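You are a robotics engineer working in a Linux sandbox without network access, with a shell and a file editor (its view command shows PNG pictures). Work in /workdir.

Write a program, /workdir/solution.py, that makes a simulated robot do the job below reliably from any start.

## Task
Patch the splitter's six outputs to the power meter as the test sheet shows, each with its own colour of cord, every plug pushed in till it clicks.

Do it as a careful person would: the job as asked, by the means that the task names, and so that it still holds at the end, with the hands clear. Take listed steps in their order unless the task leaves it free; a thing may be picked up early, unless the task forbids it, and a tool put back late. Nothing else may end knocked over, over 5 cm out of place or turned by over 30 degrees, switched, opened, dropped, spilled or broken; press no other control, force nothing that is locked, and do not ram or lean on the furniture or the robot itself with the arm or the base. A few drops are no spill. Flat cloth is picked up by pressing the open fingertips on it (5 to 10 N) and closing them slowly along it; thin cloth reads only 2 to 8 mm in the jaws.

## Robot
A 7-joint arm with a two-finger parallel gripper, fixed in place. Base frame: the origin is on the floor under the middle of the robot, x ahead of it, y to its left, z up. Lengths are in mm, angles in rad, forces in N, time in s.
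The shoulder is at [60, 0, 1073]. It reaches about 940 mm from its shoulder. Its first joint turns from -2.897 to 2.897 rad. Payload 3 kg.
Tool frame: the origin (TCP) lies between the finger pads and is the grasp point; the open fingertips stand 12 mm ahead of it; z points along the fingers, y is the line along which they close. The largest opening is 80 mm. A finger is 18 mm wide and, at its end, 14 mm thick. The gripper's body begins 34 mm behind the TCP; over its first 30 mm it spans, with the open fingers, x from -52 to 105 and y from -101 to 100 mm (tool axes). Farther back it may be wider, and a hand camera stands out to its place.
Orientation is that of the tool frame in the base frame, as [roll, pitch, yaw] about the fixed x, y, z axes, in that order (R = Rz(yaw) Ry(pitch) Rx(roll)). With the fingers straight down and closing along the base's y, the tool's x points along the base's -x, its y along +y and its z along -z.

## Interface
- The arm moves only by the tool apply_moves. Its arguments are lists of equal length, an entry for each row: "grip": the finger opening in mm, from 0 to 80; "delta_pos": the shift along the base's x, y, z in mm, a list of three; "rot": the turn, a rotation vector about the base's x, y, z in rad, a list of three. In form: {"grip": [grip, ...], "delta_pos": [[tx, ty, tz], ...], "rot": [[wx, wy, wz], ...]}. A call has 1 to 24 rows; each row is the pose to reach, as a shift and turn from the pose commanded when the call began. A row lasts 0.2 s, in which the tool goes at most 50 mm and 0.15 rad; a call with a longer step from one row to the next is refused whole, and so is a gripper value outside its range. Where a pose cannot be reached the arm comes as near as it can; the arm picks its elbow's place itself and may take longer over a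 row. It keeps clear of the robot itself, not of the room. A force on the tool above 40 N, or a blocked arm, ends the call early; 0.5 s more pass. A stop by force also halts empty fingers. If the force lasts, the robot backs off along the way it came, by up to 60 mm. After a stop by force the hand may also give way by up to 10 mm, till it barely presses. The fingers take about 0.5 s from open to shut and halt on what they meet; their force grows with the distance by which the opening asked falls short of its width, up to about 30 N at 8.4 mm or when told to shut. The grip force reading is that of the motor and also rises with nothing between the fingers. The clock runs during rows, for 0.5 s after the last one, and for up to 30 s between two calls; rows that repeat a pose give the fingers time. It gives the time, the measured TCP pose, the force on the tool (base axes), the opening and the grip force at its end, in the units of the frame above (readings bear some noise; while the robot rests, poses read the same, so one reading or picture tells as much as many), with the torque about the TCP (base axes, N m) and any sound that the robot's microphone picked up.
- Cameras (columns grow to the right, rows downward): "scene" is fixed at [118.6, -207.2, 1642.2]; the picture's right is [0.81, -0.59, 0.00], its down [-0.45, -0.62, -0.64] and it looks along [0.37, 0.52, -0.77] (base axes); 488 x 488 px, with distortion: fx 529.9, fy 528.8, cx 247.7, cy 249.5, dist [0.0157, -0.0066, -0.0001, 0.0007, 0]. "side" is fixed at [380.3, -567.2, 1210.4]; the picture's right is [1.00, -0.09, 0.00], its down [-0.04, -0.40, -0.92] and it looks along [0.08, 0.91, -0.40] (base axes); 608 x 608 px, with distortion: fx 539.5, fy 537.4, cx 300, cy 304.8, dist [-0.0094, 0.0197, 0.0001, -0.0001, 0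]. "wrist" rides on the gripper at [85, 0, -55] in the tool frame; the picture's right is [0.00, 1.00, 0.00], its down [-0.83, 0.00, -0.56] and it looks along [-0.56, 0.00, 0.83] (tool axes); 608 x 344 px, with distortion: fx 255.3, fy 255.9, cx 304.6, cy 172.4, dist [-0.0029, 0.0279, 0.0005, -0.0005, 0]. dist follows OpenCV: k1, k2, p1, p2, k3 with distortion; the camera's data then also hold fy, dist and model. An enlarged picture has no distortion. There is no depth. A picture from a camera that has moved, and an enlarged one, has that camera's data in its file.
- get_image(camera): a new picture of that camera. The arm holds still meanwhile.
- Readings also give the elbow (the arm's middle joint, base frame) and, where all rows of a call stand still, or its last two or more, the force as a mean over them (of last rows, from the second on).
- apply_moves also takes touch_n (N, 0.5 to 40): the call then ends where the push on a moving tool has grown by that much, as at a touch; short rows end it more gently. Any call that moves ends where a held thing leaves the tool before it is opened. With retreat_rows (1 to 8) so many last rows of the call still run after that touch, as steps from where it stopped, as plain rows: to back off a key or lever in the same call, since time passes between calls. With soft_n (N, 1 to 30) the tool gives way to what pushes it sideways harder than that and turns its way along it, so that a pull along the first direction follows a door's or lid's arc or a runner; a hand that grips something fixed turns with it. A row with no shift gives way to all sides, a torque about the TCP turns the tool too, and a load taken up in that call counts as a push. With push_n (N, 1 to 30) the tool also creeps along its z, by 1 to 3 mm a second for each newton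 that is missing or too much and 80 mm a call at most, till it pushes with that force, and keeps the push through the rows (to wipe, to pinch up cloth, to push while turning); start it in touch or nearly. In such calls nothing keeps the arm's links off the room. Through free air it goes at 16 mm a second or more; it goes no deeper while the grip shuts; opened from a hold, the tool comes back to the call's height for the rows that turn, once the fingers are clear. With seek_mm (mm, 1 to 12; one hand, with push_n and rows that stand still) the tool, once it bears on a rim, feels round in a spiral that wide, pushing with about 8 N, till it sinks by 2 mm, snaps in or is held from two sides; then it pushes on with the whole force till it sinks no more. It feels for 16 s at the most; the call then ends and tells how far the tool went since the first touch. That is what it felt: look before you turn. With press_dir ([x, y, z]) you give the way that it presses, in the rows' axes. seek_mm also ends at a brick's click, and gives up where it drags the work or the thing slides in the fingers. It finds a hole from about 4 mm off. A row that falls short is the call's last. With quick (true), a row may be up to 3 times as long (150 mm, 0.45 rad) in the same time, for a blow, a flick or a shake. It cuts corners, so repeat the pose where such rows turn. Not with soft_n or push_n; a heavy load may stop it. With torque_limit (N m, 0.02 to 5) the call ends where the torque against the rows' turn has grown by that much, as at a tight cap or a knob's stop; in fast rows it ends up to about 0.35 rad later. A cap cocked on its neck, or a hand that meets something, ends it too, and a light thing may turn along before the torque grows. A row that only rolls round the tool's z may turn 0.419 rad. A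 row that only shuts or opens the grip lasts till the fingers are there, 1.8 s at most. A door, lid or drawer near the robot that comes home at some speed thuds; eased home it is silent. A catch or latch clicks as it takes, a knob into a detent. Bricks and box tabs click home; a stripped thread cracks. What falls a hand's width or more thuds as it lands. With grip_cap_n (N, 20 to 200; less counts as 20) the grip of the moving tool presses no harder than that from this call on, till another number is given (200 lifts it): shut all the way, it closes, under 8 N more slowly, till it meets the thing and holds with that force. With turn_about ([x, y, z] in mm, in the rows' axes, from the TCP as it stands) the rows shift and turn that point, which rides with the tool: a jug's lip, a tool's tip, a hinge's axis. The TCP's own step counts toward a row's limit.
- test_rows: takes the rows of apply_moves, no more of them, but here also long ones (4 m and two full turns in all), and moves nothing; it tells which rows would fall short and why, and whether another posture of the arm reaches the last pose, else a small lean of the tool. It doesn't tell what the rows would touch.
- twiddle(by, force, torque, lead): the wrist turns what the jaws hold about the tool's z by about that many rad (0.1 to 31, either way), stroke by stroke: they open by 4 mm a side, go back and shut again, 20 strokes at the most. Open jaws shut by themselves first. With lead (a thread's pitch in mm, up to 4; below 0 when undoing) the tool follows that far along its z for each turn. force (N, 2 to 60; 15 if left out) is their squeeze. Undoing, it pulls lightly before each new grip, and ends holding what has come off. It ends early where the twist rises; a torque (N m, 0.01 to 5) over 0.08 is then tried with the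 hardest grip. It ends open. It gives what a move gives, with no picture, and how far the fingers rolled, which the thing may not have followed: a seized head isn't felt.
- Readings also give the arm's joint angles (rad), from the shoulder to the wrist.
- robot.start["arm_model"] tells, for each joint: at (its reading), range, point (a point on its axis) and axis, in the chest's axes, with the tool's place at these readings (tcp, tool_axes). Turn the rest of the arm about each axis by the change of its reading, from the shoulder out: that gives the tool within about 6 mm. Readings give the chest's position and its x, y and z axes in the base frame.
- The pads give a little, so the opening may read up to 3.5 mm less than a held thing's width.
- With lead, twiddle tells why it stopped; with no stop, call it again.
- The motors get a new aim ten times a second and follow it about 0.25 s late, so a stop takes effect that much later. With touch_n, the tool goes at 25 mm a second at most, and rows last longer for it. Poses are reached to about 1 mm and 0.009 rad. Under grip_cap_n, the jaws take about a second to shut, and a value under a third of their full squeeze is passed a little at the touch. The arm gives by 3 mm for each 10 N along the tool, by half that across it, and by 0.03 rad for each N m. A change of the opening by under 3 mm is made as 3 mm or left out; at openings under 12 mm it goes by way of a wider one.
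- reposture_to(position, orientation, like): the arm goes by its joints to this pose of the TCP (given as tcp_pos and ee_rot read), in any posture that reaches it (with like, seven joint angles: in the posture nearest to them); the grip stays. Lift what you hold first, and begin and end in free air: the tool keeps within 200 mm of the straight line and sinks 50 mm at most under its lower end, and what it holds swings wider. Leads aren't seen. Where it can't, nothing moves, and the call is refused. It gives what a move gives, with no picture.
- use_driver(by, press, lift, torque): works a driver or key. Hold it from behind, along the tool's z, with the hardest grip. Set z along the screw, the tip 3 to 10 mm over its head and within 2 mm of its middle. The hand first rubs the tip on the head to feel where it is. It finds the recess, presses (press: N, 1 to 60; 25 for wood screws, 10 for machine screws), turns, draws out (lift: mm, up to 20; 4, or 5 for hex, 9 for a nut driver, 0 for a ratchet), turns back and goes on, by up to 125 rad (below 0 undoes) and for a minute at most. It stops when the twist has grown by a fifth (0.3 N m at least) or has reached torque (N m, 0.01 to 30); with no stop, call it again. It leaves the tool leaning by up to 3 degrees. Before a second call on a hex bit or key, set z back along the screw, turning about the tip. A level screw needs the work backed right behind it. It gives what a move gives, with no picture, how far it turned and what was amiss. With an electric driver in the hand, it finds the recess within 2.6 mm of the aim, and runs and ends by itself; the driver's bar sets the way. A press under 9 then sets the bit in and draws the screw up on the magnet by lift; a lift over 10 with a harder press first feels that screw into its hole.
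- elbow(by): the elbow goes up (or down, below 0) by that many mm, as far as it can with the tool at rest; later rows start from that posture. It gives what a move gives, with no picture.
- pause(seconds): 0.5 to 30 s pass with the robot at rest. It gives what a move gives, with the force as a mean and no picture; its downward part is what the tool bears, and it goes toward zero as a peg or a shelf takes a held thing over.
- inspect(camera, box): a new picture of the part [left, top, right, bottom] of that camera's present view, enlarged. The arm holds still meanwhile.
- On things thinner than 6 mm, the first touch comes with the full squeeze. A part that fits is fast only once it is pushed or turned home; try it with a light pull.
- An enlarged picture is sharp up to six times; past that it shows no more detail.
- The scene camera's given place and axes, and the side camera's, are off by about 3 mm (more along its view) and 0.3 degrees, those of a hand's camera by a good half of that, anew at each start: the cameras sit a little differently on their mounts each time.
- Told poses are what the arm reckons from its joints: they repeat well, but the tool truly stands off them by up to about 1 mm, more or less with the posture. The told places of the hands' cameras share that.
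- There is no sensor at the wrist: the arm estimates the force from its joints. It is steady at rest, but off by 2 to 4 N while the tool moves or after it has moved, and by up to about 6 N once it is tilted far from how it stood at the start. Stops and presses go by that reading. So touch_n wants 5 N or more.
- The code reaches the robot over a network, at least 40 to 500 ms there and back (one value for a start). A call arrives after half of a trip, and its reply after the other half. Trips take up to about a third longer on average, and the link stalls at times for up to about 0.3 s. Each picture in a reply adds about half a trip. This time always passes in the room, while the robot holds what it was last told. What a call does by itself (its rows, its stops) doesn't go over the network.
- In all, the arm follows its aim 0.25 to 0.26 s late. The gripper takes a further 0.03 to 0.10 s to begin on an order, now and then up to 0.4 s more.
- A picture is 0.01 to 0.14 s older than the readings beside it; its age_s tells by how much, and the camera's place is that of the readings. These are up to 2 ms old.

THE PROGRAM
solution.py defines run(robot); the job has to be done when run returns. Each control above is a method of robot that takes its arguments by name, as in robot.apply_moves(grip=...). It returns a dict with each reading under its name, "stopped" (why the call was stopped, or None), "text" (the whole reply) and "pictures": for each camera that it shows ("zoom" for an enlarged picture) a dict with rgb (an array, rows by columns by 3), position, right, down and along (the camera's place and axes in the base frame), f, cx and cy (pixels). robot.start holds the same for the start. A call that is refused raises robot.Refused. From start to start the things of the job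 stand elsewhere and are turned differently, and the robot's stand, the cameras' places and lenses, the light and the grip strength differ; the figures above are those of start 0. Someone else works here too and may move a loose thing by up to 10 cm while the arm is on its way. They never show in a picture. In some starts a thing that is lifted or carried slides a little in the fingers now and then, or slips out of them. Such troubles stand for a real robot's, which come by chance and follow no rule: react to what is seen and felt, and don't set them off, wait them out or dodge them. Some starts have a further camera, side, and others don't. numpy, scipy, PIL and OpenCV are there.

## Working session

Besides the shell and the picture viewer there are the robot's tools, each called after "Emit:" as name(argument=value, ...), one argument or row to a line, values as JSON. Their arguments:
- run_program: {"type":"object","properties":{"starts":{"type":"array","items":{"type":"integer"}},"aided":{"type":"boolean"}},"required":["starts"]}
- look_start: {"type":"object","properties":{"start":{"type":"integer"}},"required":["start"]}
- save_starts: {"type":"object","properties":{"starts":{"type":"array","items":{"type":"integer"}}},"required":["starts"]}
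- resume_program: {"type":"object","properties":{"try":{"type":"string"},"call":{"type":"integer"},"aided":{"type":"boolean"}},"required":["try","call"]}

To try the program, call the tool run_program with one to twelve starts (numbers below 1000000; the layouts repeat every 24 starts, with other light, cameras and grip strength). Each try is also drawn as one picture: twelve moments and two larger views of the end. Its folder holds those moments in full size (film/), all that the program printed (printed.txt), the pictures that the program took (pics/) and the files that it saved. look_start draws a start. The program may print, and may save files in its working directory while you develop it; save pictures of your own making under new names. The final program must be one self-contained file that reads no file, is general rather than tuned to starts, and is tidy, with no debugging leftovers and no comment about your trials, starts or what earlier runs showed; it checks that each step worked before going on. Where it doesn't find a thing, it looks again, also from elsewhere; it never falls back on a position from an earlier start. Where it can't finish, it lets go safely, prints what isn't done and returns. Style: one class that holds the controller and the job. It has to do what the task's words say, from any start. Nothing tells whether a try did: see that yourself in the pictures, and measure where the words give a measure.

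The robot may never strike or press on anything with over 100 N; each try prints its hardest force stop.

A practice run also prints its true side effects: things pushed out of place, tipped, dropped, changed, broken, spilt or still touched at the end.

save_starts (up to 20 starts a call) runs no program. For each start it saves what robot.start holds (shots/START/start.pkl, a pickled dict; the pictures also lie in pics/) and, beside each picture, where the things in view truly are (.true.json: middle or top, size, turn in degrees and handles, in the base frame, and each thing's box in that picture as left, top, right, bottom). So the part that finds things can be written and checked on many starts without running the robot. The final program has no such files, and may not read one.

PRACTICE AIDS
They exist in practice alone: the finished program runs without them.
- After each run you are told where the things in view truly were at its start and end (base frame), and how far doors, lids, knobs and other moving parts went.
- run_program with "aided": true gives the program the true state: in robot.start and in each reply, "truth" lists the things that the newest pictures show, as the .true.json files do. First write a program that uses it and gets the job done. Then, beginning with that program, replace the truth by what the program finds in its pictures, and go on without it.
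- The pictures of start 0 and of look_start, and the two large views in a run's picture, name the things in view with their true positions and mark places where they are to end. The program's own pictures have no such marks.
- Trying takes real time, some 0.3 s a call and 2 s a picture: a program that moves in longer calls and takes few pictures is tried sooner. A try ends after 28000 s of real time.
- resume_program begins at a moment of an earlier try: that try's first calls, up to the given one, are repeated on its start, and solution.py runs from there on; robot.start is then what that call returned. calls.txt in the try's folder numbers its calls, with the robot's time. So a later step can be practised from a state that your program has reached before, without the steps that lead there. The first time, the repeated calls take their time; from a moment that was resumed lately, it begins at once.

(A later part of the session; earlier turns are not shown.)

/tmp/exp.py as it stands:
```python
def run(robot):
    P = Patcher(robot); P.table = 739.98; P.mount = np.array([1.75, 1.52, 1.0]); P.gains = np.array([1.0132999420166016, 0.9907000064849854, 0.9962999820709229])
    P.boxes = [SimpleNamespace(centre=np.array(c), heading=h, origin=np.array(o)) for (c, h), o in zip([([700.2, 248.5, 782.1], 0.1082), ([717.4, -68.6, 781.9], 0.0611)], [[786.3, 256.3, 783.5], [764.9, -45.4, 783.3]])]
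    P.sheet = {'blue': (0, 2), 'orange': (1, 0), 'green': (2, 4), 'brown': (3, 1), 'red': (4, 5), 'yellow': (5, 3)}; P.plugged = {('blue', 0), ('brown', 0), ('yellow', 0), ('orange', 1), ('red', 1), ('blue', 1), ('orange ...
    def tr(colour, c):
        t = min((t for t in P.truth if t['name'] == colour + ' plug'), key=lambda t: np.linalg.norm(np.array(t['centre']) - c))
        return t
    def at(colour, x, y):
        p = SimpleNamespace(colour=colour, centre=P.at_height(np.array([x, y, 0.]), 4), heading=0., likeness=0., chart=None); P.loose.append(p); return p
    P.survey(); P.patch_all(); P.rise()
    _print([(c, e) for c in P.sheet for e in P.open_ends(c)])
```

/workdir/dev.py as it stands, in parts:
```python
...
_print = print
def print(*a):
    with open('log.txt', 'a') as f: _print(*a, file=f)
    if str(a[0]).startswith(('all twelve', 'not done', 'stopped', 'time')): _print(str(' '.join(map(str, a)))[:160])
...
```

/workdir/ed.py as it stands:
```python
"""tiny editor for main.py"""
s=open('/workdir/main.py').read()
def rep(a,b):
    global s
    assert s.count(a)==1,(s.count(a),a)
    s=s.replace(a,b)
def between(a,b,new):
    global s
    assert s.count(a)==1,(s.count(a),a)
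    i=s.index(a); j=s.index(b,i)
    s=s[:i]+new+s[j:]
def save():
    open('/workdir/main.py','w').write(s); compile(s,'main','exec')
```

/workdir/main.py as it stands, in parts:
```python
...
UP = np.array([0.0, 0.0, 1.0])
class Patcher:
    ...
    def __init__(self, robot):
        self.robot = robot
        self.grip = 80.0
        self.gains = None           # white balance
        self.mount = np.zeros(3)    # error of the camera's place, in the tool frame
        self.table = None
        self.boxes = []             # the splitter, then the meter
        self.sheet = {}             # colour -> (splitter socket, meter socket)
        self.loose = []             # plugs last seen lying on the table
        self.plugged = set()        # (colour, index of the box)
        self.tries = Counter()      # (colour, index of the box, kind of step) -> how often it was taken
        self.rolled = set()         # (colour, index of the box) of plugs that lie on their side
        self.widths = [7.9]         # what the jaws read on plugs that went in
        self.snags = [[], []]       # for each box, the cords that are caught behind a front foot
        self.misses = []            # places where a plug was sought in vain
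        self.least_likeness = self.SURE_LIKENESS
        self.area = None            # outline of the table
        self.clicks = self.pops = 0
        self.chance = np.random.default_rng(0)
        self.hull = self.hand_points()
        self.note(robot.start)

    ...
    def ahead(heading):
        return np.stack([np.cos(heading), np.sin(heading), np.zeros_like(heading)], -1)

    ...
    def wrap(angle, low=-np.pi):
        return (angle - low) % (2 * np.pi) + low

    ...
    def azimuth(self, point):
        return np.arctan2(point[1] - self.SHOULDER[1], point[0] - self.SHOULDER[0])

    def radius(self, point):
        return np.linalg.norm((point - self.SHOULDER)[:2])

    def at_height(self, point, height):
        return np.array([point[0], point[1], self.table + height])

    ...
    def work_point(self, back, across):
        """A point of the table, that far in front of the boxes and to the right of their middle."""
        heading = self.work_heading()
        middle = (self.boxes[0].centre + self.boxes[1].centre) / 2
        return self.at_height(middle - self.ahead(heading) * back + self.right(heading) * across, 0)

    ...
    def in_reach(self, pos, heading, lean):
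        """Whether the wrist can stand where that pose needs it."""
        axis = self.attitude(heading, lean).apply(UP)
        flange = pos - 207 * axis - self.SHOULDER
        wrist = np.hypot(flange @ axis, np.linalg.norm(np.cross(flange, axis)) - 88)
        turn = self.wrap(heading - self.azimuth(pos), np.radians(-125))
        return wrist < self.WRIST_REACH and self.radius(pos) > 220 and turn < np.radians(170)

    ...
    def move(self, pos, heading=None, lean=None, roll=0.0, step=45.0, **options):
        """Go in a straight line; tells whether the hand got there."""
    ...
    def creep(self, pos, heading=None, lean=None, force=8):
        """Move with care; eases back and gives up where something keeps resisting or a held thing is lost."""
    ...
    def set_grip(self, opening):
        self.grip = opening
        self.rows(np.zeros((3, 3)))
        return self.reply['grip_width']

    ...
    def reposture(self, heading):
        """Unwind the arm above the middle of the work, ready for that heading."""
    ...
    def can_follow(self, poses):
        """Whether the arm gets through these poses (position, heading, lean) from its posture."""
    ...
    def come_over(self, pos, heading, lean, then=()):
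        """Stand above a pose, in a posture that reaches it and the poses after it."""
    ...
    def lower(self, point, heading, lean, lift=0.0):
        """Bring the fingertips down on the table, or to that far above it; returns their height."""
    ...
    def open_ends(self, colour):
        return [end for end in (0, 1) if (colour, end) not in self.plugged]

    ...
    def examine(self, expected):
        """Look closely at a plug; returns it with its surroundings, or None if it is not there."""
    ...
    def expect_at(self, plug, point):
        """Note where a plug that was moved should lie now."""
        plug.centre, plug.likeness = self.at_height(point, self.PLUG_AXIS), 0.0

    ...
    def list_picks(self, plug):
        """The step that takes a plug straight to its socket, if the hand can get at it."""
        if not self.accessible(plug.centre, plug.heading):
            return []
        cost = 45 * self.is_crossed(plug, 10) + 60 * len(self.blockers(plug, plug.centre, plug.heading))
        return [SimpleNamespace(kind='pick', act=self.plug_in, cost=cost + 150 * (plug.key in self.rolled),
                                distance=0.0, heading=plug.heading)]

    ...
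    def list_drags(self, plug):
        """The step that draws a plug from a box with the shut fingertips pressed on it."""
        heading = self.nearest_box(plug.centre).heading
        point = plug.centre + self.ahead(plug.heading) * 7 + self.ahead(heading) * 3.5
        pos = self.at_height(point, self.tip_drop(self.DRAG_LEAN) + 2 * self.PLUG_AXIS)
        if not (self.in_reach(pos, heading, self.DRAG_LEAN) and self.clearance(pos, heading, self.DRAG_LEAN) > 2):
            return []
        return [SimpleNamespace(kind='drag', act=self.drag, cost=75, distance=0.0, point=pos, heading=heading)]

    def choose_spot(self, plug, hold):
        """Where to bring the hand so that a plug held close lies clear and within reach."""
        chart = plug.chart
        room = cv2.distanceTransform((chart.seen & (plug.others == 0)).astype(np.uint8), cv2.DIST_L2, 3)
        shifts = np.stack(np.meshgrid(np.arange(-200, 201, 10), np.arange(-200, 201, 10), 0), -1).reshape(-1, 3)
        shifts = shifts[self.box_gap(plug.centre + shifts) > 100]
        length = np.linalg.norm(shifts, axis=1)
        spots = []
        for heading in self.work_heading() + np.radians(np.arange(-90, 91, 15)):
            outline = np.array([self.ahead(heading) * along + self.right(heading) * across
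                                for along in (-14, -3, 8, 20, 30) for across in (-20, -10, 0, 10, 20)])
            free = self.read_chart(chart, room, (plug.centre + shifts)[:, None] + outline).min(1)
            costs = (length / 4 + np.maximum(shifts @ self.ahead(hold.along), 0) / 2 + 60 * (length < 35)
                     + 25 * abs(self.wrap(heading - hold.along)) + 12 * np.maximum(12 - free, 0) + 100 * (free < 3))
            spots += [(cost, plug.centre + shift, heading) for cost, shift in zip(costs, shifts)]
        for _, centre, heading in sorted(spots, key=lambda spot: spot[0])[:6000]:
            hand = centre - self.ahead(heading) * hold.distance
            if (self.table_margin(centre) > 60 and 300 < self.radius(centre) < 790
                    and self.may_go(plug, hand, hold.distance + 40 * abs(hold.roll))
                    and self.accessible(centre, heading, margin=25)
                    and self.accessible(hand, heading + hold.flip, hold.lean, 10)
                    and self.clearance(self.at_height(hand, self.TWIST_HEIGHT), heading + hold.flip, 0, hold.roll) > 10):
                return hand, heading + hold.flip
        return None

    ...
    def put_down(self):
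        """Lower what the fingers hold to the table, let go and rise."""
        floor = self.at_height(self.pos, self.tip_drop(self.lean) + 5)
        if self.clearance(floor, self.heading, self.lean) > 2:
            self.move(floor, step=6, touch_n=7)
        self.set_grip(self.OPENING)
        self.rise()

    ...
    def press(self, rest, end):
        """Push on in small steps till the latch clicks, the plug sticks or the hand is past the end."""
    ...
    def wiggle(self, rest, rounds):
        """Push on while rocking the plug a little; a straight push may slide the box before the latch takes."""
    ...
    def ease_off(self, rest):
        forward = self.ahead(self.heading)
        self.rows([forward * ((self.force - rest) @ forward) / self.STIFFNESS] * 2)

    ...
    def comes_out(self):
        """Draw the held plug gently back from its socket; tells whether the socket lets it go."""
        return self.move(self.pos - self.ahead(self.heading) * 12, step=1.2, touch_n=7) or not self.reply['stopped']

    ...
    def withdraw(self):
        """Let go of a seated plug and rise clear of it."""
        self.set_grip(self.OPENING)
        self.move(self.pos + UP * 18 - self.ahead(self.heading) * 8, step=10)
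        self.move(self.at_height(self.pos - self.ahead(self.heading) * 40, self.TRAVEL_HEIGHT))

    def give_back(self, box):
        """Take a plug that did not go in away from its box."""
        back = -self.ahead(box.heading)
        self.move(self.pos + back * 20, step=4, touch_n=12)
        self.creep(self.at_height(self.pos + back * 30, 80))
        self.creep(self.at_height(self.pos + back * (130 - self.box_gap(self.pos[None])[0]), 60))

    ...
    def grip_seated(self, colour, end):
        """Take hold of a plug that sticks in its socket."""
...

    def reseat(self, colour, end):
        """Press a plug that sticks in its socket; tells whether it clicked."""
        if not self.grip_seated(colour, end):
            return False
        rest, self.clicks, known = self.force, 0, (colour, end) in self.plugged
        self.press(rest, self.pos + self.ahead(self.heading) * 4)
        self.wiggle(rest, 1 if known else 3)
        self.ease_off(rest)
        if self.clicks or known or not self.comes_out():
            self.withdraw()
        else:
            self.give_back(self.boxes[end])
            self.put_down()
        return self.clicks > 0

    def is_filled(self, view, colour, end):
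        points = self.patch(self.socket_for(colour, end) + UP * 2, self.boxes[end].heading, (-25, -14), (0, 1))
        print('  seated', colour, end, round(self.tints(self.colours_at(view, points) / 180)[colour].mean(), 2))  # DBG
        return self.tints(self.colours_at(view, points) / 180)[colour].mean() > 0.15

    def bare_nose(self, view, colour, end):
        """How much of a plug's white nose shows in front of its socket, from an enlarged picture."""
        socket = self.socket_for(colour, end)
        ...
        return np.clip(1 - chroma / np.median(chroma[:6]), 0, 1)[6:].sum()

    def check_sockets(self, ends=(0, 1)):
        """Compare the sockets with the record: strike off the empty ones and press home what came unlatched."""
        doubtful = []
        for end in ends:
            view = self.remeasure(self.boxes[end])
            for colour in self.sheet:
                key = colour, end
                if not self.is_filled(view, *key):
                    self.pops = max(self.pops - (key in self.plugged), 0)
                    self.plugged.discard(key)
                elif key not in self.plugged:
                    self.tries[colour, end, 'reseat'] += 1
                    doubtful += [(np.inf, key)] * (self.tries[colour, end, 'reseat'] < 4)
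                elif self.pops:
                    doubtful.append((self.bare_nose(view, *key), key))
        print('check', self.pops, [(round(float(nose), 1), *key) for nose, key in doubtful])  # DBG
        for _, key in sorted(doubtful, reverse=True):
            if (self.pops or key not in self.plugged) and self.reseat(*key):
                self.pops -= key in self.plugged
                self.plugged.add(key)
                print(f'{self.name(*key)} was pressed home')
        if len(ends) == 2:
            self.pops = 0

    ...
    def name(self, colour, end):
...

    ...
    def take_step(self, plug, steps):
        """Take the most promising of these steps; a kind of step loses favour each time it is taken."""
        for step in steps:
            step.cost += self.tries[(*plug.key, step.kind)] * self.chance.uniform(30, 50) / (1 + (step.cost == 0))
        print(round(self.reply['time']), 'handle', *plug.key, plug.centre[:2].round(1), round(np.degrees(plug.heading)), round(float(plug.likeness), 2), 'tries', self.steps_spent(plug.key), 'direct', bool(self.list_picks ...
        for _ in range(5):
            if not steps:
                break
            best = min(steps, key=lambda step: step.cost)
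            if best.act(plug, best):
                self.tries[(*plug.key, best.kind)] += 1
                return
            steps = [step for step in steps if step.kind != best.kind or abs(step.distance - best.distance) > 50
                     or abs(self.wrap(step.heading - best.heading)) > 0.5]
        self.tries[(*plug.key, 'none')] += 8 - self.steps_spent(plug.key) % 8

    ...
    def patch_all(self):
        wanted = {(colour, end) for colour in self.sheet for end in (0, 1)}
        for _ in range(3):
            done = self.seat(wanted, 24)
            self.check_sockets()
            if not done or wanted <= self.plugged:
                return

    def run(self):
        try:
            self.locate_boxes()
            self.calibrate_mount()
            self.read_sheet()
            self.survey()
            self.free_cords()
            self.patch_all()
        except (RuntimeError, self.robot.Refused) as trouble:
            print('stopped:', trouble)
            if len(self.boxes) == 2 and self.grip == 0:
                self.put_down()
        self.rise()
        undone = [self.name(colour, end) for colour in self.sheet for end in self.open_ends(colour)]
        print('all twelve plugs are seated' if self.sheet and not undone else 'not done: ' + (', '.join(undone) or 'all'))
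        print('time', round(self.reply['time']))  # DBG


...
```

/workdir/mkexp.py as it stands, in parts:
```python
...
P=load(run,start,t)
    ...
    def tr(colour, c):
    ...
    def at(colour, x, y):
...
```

Emit:
resume_program(
  try="050_start20",
  call=334,
  aided=true,
)

```text
start 20: the program ran to its end; ended at 1376 s after 495 calls; force stops 0; side effects: none; picture: runs/056_start20/film.png
truly, at the start (base frame, mm): blue patch cord middle [422.0, 450.0, 742.0]; blue plug middle [221.0, 671.0, 744.0], turned 43.0 degrees; blue plug middle [622.0, 229.0, 744.0], turned -138.0 degrees; orange patch cord middle [350.0, 404.0, 742.0]; orange plug middle [166.0, 636.0, 744.0], turned 39.0 degrees; orange plug middle [534.0, 176.0, 744.0], turned -135.0 degrees; green patch cord middle [497.0, 552.0, 742.0]; green plug middle [329.0, 798.0, 744.0], turned 34.0 degrees; green plug middle [667.0, 307.0, 747.0], turned -145.0 degrees; brown patch cord middle [439.0, 300.0, 742.0]; brown plug middle [195.0, 471.0, 744.0], turned 55.0 degrees; brown plug middle [684.0, 129.0, 744.0], turned -125.0 degrees; red patch cord middle [565.0, 386.0, 742.0]; red plug middle [329.0, 568.0, 744.0], turned 51.0 degrees; red plug middle [803.0, 207.0, 744.0], turned -127.0 degrees; yellow patch cord middle [338.0, 503.0, 742.0]
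truly, at the end (base frame, mm): blue patch cord middle [411.0, 474.0, 755.0]; blue plug middle [375.0, 709.0, 782.0], turned -54.0 degrees; blue plug middle [621.0, 403.0, 781.0], turned -54.0 degrees; orange patch cord middle [410.0, 469.0, 752.0]; orange plug middle [397.0, 679.0, 782.0], turned -55.0 degrees; orange plug middle [574.0, 459.0, 781.0], turned -48.0 degrees; green patch cord middle [442.0, 443.0, 753.0]; green plug middle [419.0, 648.0, 782.0], turned -55.0 degrees; green plug middle [670.0, 343.0, 782.0], turned -51.0 degrees; brown patch cord middle [417.0, 424.0, 752.0]; brown plug middle [441.0, 617.0, 782.0], turned -55.0 degrees; brown plug middle [597.0, 431.0, 780.0], turned -51.0 degrees; red patch cord middle [489.0, 362.0, 754.0]; red plug middle [462.0, 585.0, 782.0], turned -54.0 degrees; red plug middle [694.0, 313.0, 782.0], turned -51.0 degrees; yellow patch cord middle [436.0, 428.0, 754.0]
[('orange', 1)]
```

```bash
cd /workdir; grep -v "@" runs/056_start20/log.txt | grep -E "handle|sweep|height|pick|relay|click|fail" | cut -c1-170 | tail -40;  python3 mkexp.py 050 2 $(awk '$1==655{print int($2)}' runs/050_start2/calls.txt) xall.txt
```

```text
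634 handle red 1 [751.5 217.7] -14 0.98 tries 0 direct False crossed False cord 400 {'drag': 75, 'cord': 62, 'rake': 19, 'body': 70}
  height 1.0
656 handle yellow 0 [229.6 657.8] 116 0.96 tries 0 direct True crossed False cord 400 {'body': 100, 'cord': 85, 'sweep': 25, 'pick': 60}
  sweep d 0.0 cost 25 at [192. 688.] stroke 75
  height 0.9
679 handle blue 0 [243.2 614.7] 132 0.99 tries 0 direct True crossed False cord 400 {'body': 40, 'cord': 78, 'pick': 0}
  pick high 3.8 7.7 table 739.8
754 handle yellow 0 [229.2 656.3] 106 0.99 tries 1 direct True crossed False cord 400 {'body': 40, 'cord': 33, 'pick': 0}
  pick deep 0.6 7.9 table 739.9
the yellow plug at output 6 clicked in
803 handle red 1 [709.2 176.4] -3 0.99 tries 1 direct True crossed False cord 400 {'body': 40, 'cord': 33, 'pick': 0}
  pick deep 0.3 7.9 table 740.0
the red plug at channel F clicked in
844 handle brown 1 [659. 141.] -31 0.98 tries 0 direct True crossed False cord 400 {'body': 40, 'cord': 33, 'pick': 0}
  pick deep 0.4 7.9 table 740.1
the brown plug at channel B clicked in
926 handle orange 1 [561.3 422. ] 45 0.0 tries 4 direct False crossed False cord 435 {'cord': 43}
  relay d 55.0 cost 43 at [536. 393.] 36 skew -20 lean 27 to [458. 358.] 53 cord
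  height 2.8
1044 handle orange 1 [565.4 432. ] 41 0.0 tries 9 direct False crossed False cord 435 {'cord': 81}
  relay d 60.0 cost 81 at [533. 403.] 30 skew -20 lean 27 to [469. 354.] 52 cord
  height 2.8
1197 handle orange 1 [509.5 357.6] -116 0.7 tries 14 direct False crossed True cord 400 {'drag': 75, 'cord': 165, 'body': 130}
  drag height 5.3
1269 handle orange 1 [566.3 432.4] 41 0.0 tries 19 direct False crossed False cord 435 {'cord': 109}
  relay d 60.0 cost 109 at [533. 404.] 30 skew -20 lean 27 to [449. 375.] 52 cord
  height 2.6
1347 handle orange 1 [551.9 423. ] 33 0.0 tries 24 direct False crossed False cord 420 {'cord': 142}
  relay d 70.0 cost 142 at [523. 397.] 54 skew 0 lean 27 to [438. 368.] 52 cord
  height 2.7
call 655
```

Emit:
resume_program(
  try="050_start2",
  call=655,
  aided=true,
)

```text
start 2: the program ran to its end; ended at 1671 s after 181 calls; force stops 0; side effects: none; picture: runs/057_start2/film.png
truly, at the start (base frame, mm): blue patch cord middle [622.0, 192.0, 742.0]; blue plug middle [666.0, 487.0, 744.0], turned -8.0 degrees; blue plug middle [579.0, -104.0, 744.0], turned 172.0 degrees; orange patch cord middle [442.0, 110.0, 742.0]; orange plug middle [443.0, 408.0, 744.0], turned 0.0 degrees; orange plug middle [442.0, -188.0, 744.0], turned 180.0 degrees; green patch cord middle [630.0, 170.0, 742.0]; green plug middle [619.0, 465.0, 744.0], turned 1.0 degrees; green plug middle [635.0, -126.0, 744.0], turned -178.0 degrees; brown patch cord middle [539.0, 182.0, 742.0]; brown plug middle [561.0, 479.0, 744.0], turned -4.0 degrees; brown plug middle [517.0, -115.0, 744.0], turned 176.0 degrees; red patch cord middle [696.0, 57.0, 742.0]; red plug middle [660.0, 353.0, 744.0], turned 6.0 degrees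; red plug middle [735.0, -239.0, 744.0], turned -173.0 degrees; yellow patch cord middle [470.0, 72.0, 742.0]
truly, at the end (base frame, mm): blue patch cord middle [573.0, 140.0, 754.0]; blue plug middle [678.0, 343.0, 782.0], turned -84.0 degrees; blue plug middle [701.0, -49.0, 782.0], turned -88.0 degrees; orange patch cord middle [553.0, 134.0, 756.0]; orange plug middle [681.0, 305.0, 782.0], turned -84.0 degrees; orange plug middle [698.0, 26.0, 782.0], turned -87.0 degrees; green patch cord middle [469.0, 144.0, 748.0]; green plug middle [684.0, 268.0, 782.0], turned -85.0 degrees; green plug middle [383.0, 14.0, 745.0], turned -28.0 degrees; brown patch cord middle [558.0, 75.0, 755.0]; brown plug middle [687.0, 230.0, 781.0], turned -84.0 degrees; brown plug middle [700.0, -11.0, 782.0], turned -87.0 degrees; red patch cord middle [571.0, 13.0, 753.0]; red plug middle [690.0, 192.0, 782.0], turned -85.0 degrees; red plug middle [706.0, -163.0, 782.0], turned -88.0 degrees; yellow patch cord middle [564.0, -5.0, 753.0]
[('green', 1)]
```

```bash
cd /workdir; grep -v "@" runs/057_start2/log.txt | grep -E "handle|sweep|twist|truth|pick|relay|click|fail|insert|not there" | cut -c1-170 | tail -40; W=2000 ./L 050 4 | tail -1 | tail -c 300; tail -3 runs/050_start4/calls.txt
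```

```text
  truth off [0.9 0.6 1. ] -90 [739.0, 750.0]
1329 handle green 1 [430.1 -57.6] -44 0.98 tries 0 direct True crossed False cord 400 {'cord': 33, 'pick': 0, 'body': 40}
  pick deep 0.2 7.2 table 740.1
  truth off [0.8 0.4 0.9] -91 [739.0, 750.0]
1348 handle green 1 [429.2 -59.4] -45 0.98 tries 1 direct True crossed False cord 400 {'cord': 33, 'pick': 183, 'body': 40, 'roll': -87}
  relay d 115.0 cost -87 at [398.  41.] -116 skew 0 lean 8 to [439.  85.] -85 roll
  twist None 1.01
  truth off [1.8 0.9 0.9] -91 [739.0, 751.0]
1384 handle green 1 [447.2 -50.9] 1 0.97 tries 2 direct True crossed False cord 400 {'cord': 33, 'pick': 24, 'body': 40}
  pick deep 0.0 7.0 table 740.1
  truth off [1.8 0.9 0.9] -91 [739.0, 751.0]
1401 handle green 1 [448.2 -52.9] 0 0.98 tries 3 direct True crossed False cord 400 {'cord': 33, 'pick': 230, 'body': 40, 'roll': -59}
  relay d 125.0 cost -59 at [356.   1.] -120 skew 0 lean 8 to [418. 102.] -85 roll
  twist None 1.25
  truth off [ 3.1 -0.   0.8] -90 [737.0, 752.0]
1443 handle green 1 [379.9  14. ] -28 0.97 tries 4 direct True crossed False cord 400 {'cord': 33, 'pick': 39, 'body': 40}
  relay d 40.0 cost 33 at [346.  33.] -39 skew 0 lean 27 to [399. 100.] -40 cord
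  relay d -3.0 cost 40 at [383.  13.] -28 skew 0 lean 27 to [423.  83.] -25 body
  relay d 40.0 cost 50 at [346.  34.] 1 skew 40 lean 27 to [399. 100.] -40 cord
  relay d 40.0 cost 50 at [345.  33.] -79 skew -40 lean 27 to [399. 100.] -40 cord
  truth off [2.5 0.5 0.8] -90 [737.0, 752.0]
1522 handle green 1 [380.5  13.5] -28 0.97 tries 8 direct True crossed False cord 400 {'cord': 33, 'pick': 49, 'body': 40}
  relay d 40.0 cost 33 at [346.  33.] -37 skew 0 lean 27 to [400.  99.] -40 cord
  relay d -3.0 cost 40 at [383.  12.] -28 skew 0 lean 27 to [423.  82.] -25 body
  relay d 70.0 cost 48 at [324.  53.] -66 skew -20 lean 27 to [397. 129.] -70 cord
  relay d 40.0 cost 50 at [347.  33.] 3 skew 40 lean 27 to [400.  99.] -40 cord
  truth off [ 1.8 -0.1  0.8] -89 [737.0, 752.0]
1591 handle green 1 [381.2  14.1] -27 0.97 tries 16 direct True crossed False cord 400 {'cord': 33, 'pick': 36, 'body': 40}
  relay d 40.0 cost 33 at [347.  33.] -38 skew 0 lean 27 to [401. 100.] -40 cord
  relay d -3.0 cost 40 at [384.  13.] -27 skew 0 lean 27 to [424.  83.] -25 body
  relay d 40.0 cost 50 at [347.  34.] 2 skew 40 lean 27 to [401. 100.] -40 cord
  relay d 40.0 cost 50 at [347.  33.] -78 skew -40 lean 27 to [401. 100.] -40 cord
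 green [473 166 744] 0.92|S2|rm -2.1 12.8 moved 30.8|rm -2.5 15 moved 2.6|S2|rm -2.2 13 moved 30.9|rm -2.6 15.8 moved 2.8|S2|rm -1.9 12.8 moved 30.9|rm -2.4 15.2 moved 3.3|S2|rm -2.1 12.6 moved 30.7|rm -2.5 15.1 moved 3.4|not done: the orange plug at channel A, the green plug at channel E|time 1207
710 1204.4 s get_image
711 1207.0 s apply_moves
712 1207.1 s get_image
```

```bash
cd /workdir; cat > x1.txt <<'E'
plug = at('green', 430, -57); out = []
for height, roll in ((20, 0), (50, 0.75), (50, -0.75), (50, 0.75), (50, -0.75), (0, 0)):
    plug = P.examine(plug)
    if plug is None: out.append('lost'); break
    t = tr('green', plug.centre); out.append(f"{t['foot_top_z']} {np.degrees(P.wrap(plug.heading - np.radians(t['yaw'] + 90))):.0f} {np.degrees(plug.heading):.0f}")
    if not height: break
    P.grip = 20.0; P.come_over(P.at_height(plug.centre, 15), plug.heading, P.STEEP)
    P.lower(plug.centre + P.ahead(plug.heading) * 3, plug.heading, P.STEEP, 3.7); w = P.set_grip(0.0); out.append(f'w{w} -> {height},{roll}')
    goal = P.at_height(np.array([440., -170, 0]), 17 + height); H = np.radians(-115)
    P.creep(P.pos + UP * 100); P.creep(goal + UP * 130, H); P.creep(goal, H); P.move(goal, H, P.STEEP, roll)
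    P.set_grip(40.0); P.move(P.pos + UP * 80); P.expect_at(plug, goal)
_print('; '.join(out))
az = P.azimuth(P.work_point(200, 0))
for turn in (-120, -90, -60, -30, 0, 30, 60, 90, 120, 160):
    h = az + np.radians(turn); P.reposture(h); line = []
    for lean in (P.STEEP, P.LEAN):
        ok = ''
        for r in range(380, 219, -20):
            pos = P.at_height(P.SHOULDER + P.ahead(az) * r, 15)
            ok += '+' if P.can_follow([(P.at_height(pos, 140), h, lean), (pos, h, lean)]) else '-'
        line.append(ok)
    _print(turn, *line)
E
python3 mkexp.py 050 2 $(awk '$1==655{print int($2)}' runs/050_start2/calls.txt) x1.txt; grep -h "^check [1-9]" runs/0[3-5]*/log.txt | cut -c1-200 | head
```

```text
call 655
check 1 [(3.3, 'green', 1)]
check 1 [(2.2, 'red', 0), (2.5, 'blue', 1), (2.2, 'green', 1), (2.3, 'yellow', 1)]
```

Emit:
resume_program(
  try="050_start2",
  call=655,
  aided=true,
)

```text
start 2: the program ran to its end; ended at 1604 s after 276 calls; force stops 0; side effects: none; picture: runs/058_start2/film.png
truly, at the start (base frame, mm): blue patch cord middle [622.0, 192.0, 742.0]; blue plug middle [666.0, 487.0, 744.0], turned -8.0 degrees; blue plug middle [579.0, -104.0, 744.0], turned 172.0 degrees; orange patch cord middle [442.0, 110.0, 742.0]; orange plug middle [443.0, 408.0, 744.0], turned 0.0 degrees; orange plug middle [442.0, -188.0, 744.0], turned 180.0 degrees; green patch cord middle [630.0, 170.0, 742.0]; green plug middle [619.0, 465.0, 744.0], turned 1.0 degrees; green plug middle [635.0, -126.0, 744.0], turned -178.0 degrees; brown patch cord middle [539.0, 182.0, 742.0]; brown plug middle [561.0, 479.0, 744.0], turned -4.0 degrees; brown plug middle [517.0, -115.0, 744.0], turned 176.0 degrees; red patch cord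 middle [696.0, 57.0, 742.0]; red plug middle [660.0, 353.0, 744.0], turned 6.0 degrees; red plug middle [735.0, -239.0, 744.0], turned -173.0 degrees; yellow patch cord middle [470.0, 72.0, 742.0]
truly, at the end (base frame, mm): blue patch cord middle [575.0, 141.0, 754.0]; blue plug middle [678.0, 343.0, 782.0], turned -84.0 degrees; blue plug middle [701.0, -49.0, 782.0], turned -88.0 degrees; orange patch cord middle [553.0, 131.0, 755.0]; orange plug middle [681.0, 305.0, 782.0], turned -84.0 degrees; orange plug middle [698.0, 26.0, 782.0], turned -87.0 degrees; green patch cord middle [552.0, 76.0, 750.0]; green plug middle [684.0, 268.0, 782.0], turned -85.0 degrees; green plug middle [424.0, -175.0, 745.0], turned 55.0 degrees; brown patch cord middle [558.0, 73.0, 755.0]; brown plug middle [687.0, 230.0, 782.0], turned -85.0 degrees; brown plug middle [700.0, -11.0, 782.0], turned -87.0 degrees; red patch cord middle [571.0, 12.0, 753.0]; red plug middle [690.0, 192.0, 782.0], turned -85.0 degrees; red plug middle [706.0, -163.0, 782.0], turned -88.0 degrees; yellow patch cord middle [564.0, -5.0, 753.0]
[739.0, 750.0] -90 -44; w7.0 -> 20,0; [740.0, 749.0] 1 -111; w7.0 -> 50,0.75; [739.0, 754.0] 9 -110; w7.0 -> 50,-0.75; [739.0, 756.0] 5 -134; w10.4 -> 50,0.75; [740.0, 749.0] 24 -114; w7.0 -> 50,-0.75; [740.0, 749.0] 90 -125
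-120 +++++++-- ++++++++-
-90 ++++++--- +++++----
-60 +++++---- ++++-----
-30 +++++---- ++++-----
0 +++++---- +++++----
30 +++++---- ++++-----
60 ++++++--- +++++----
90 +++++++-- ++++++++-
120 +++++++-- +++++++++
160 ++++++++- +++++++++
```

```bash
cd /workdir; cat > /tmp/e.py <<'E'
from ed import *
rep("""        return wrist < self.WRIST_REACH and self.radius(pos) > 220 and turn < np.radians(170)""",
"""        return (wrist < self.WRIST_REACH and turn < np.radians(170)
                and self.radius(pos) > 272 + (20 + 60 * lean) * np.cos(turn))""")
rep("300 < self.radius(centre) < 790","345 < self.radius(centre) < 790")
rep("distance=0.0, heading=plug.heading)]","distance=0.0, heading=plug.heading, lean=self.LEAN)]")
rep("cost=75, distance=0.0, point=pos, heading=heading)]","cost=75, distance=0.0, point=pos, heading=heading,\n                                lean=self.DRAG_LEAN)]")
rep("""                     or abs(self.wrap(step.heading - best.heading)) > 0.5]""","""                     or abs(self.wrap(step.heading - best.heading)) > 0.5 or step.lean < best.lean]""")
rep("""        self.tries = Counter() ""","""        self.unlatched = set()      # those of them that were not heard to click
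        self.tries = Counter() """)
between("    def reseat(self","    def is_filled(",'''    def reseat(self, key):
        """Press home a plug that sticks in its socket, or take it away if it is loose there."""
        if not self.grip_seated(*key):
            return
        rest, self.clicks, silent = self.force, 0, key in self.unlatched
        self.press(rest, self.pos + self.ahead(self.heading) * 4)
        self.wiggle(rest, 3 if silent else 1)
        self.ease_off(rest)
        if self.clicks:
            self.pops -= not silent
            self.unlatched.discard(key)
            print(f'{self.name(*key)} was pressed home')
        elif silent and self.comes_out():
            self.strike_off(key)
            self.give_back(self.boxes[key[1]])
            self.put_down()
            return
        self.withdraw()

    def strike_off(self, key):
        self.plugged.discard(key)
        self.unlatched.discard(key)

''')
between("                if not self.is_filled(view, *key):","        if len(ends) == 2:",'''                if not self.is_filled(view, *key):
                    self.pops = max(self.pops - (key in self.plugged), 0)
                    self.strike_off(key)
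                elif key in self.unlatched or key not in self.plugged:
                    self.plugged.add(key)
                    self.unlatched.add(key)
                    self.tries[colour, end, 'reseat'] += 1
                    doubtful += [(np.inf, key)] * (self.tries[colour, end, 'reseat'] < 5)
                elif self.pops:
                    doubtful.append((self.bare_nose(view, *key), key))
        print('check', self.pops, [(round(float(nose), 1), *key) for nose, key in doubtful])  # DBG
        for _, key in sorted(doubtful, reverse=True):
            if self.pops or key in self.unlatched:
                self.reseat(key)
''')
rep("            if not done or wanted <= self.plugged:\n                return","            if not self.unlatched and (not done or wanted <= self.plugged):\n                return")
rep("""        undone = [self.name(colour, end) for colour in self.sheet for end in self.open_ends(colour)]
""","""        undone = [self.name(colour, end) for colour in self.sheet for end in self.open_ends(colour)]
        undone += [self.name(*key) + ' (no click was heard)' for key in sorted(self.unlatched)]
""")
save()
E
python3 /tmp/e.py; sed -i "s/re.match(r'the (\\\\w+) plug at (\\\\w+) . clicked',l)/re.match(r'the (\\\\w+) plug at (\\\\w+) . (clicked|was pressed)',l)/" rl.py; grep -n "was pressed" rl.py | cut -c1-120; python3 dev.py
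```

```text
25:        m=re.match(r'the (\w+) plug at (\w+) . (clicked|was pressed)',l)
```

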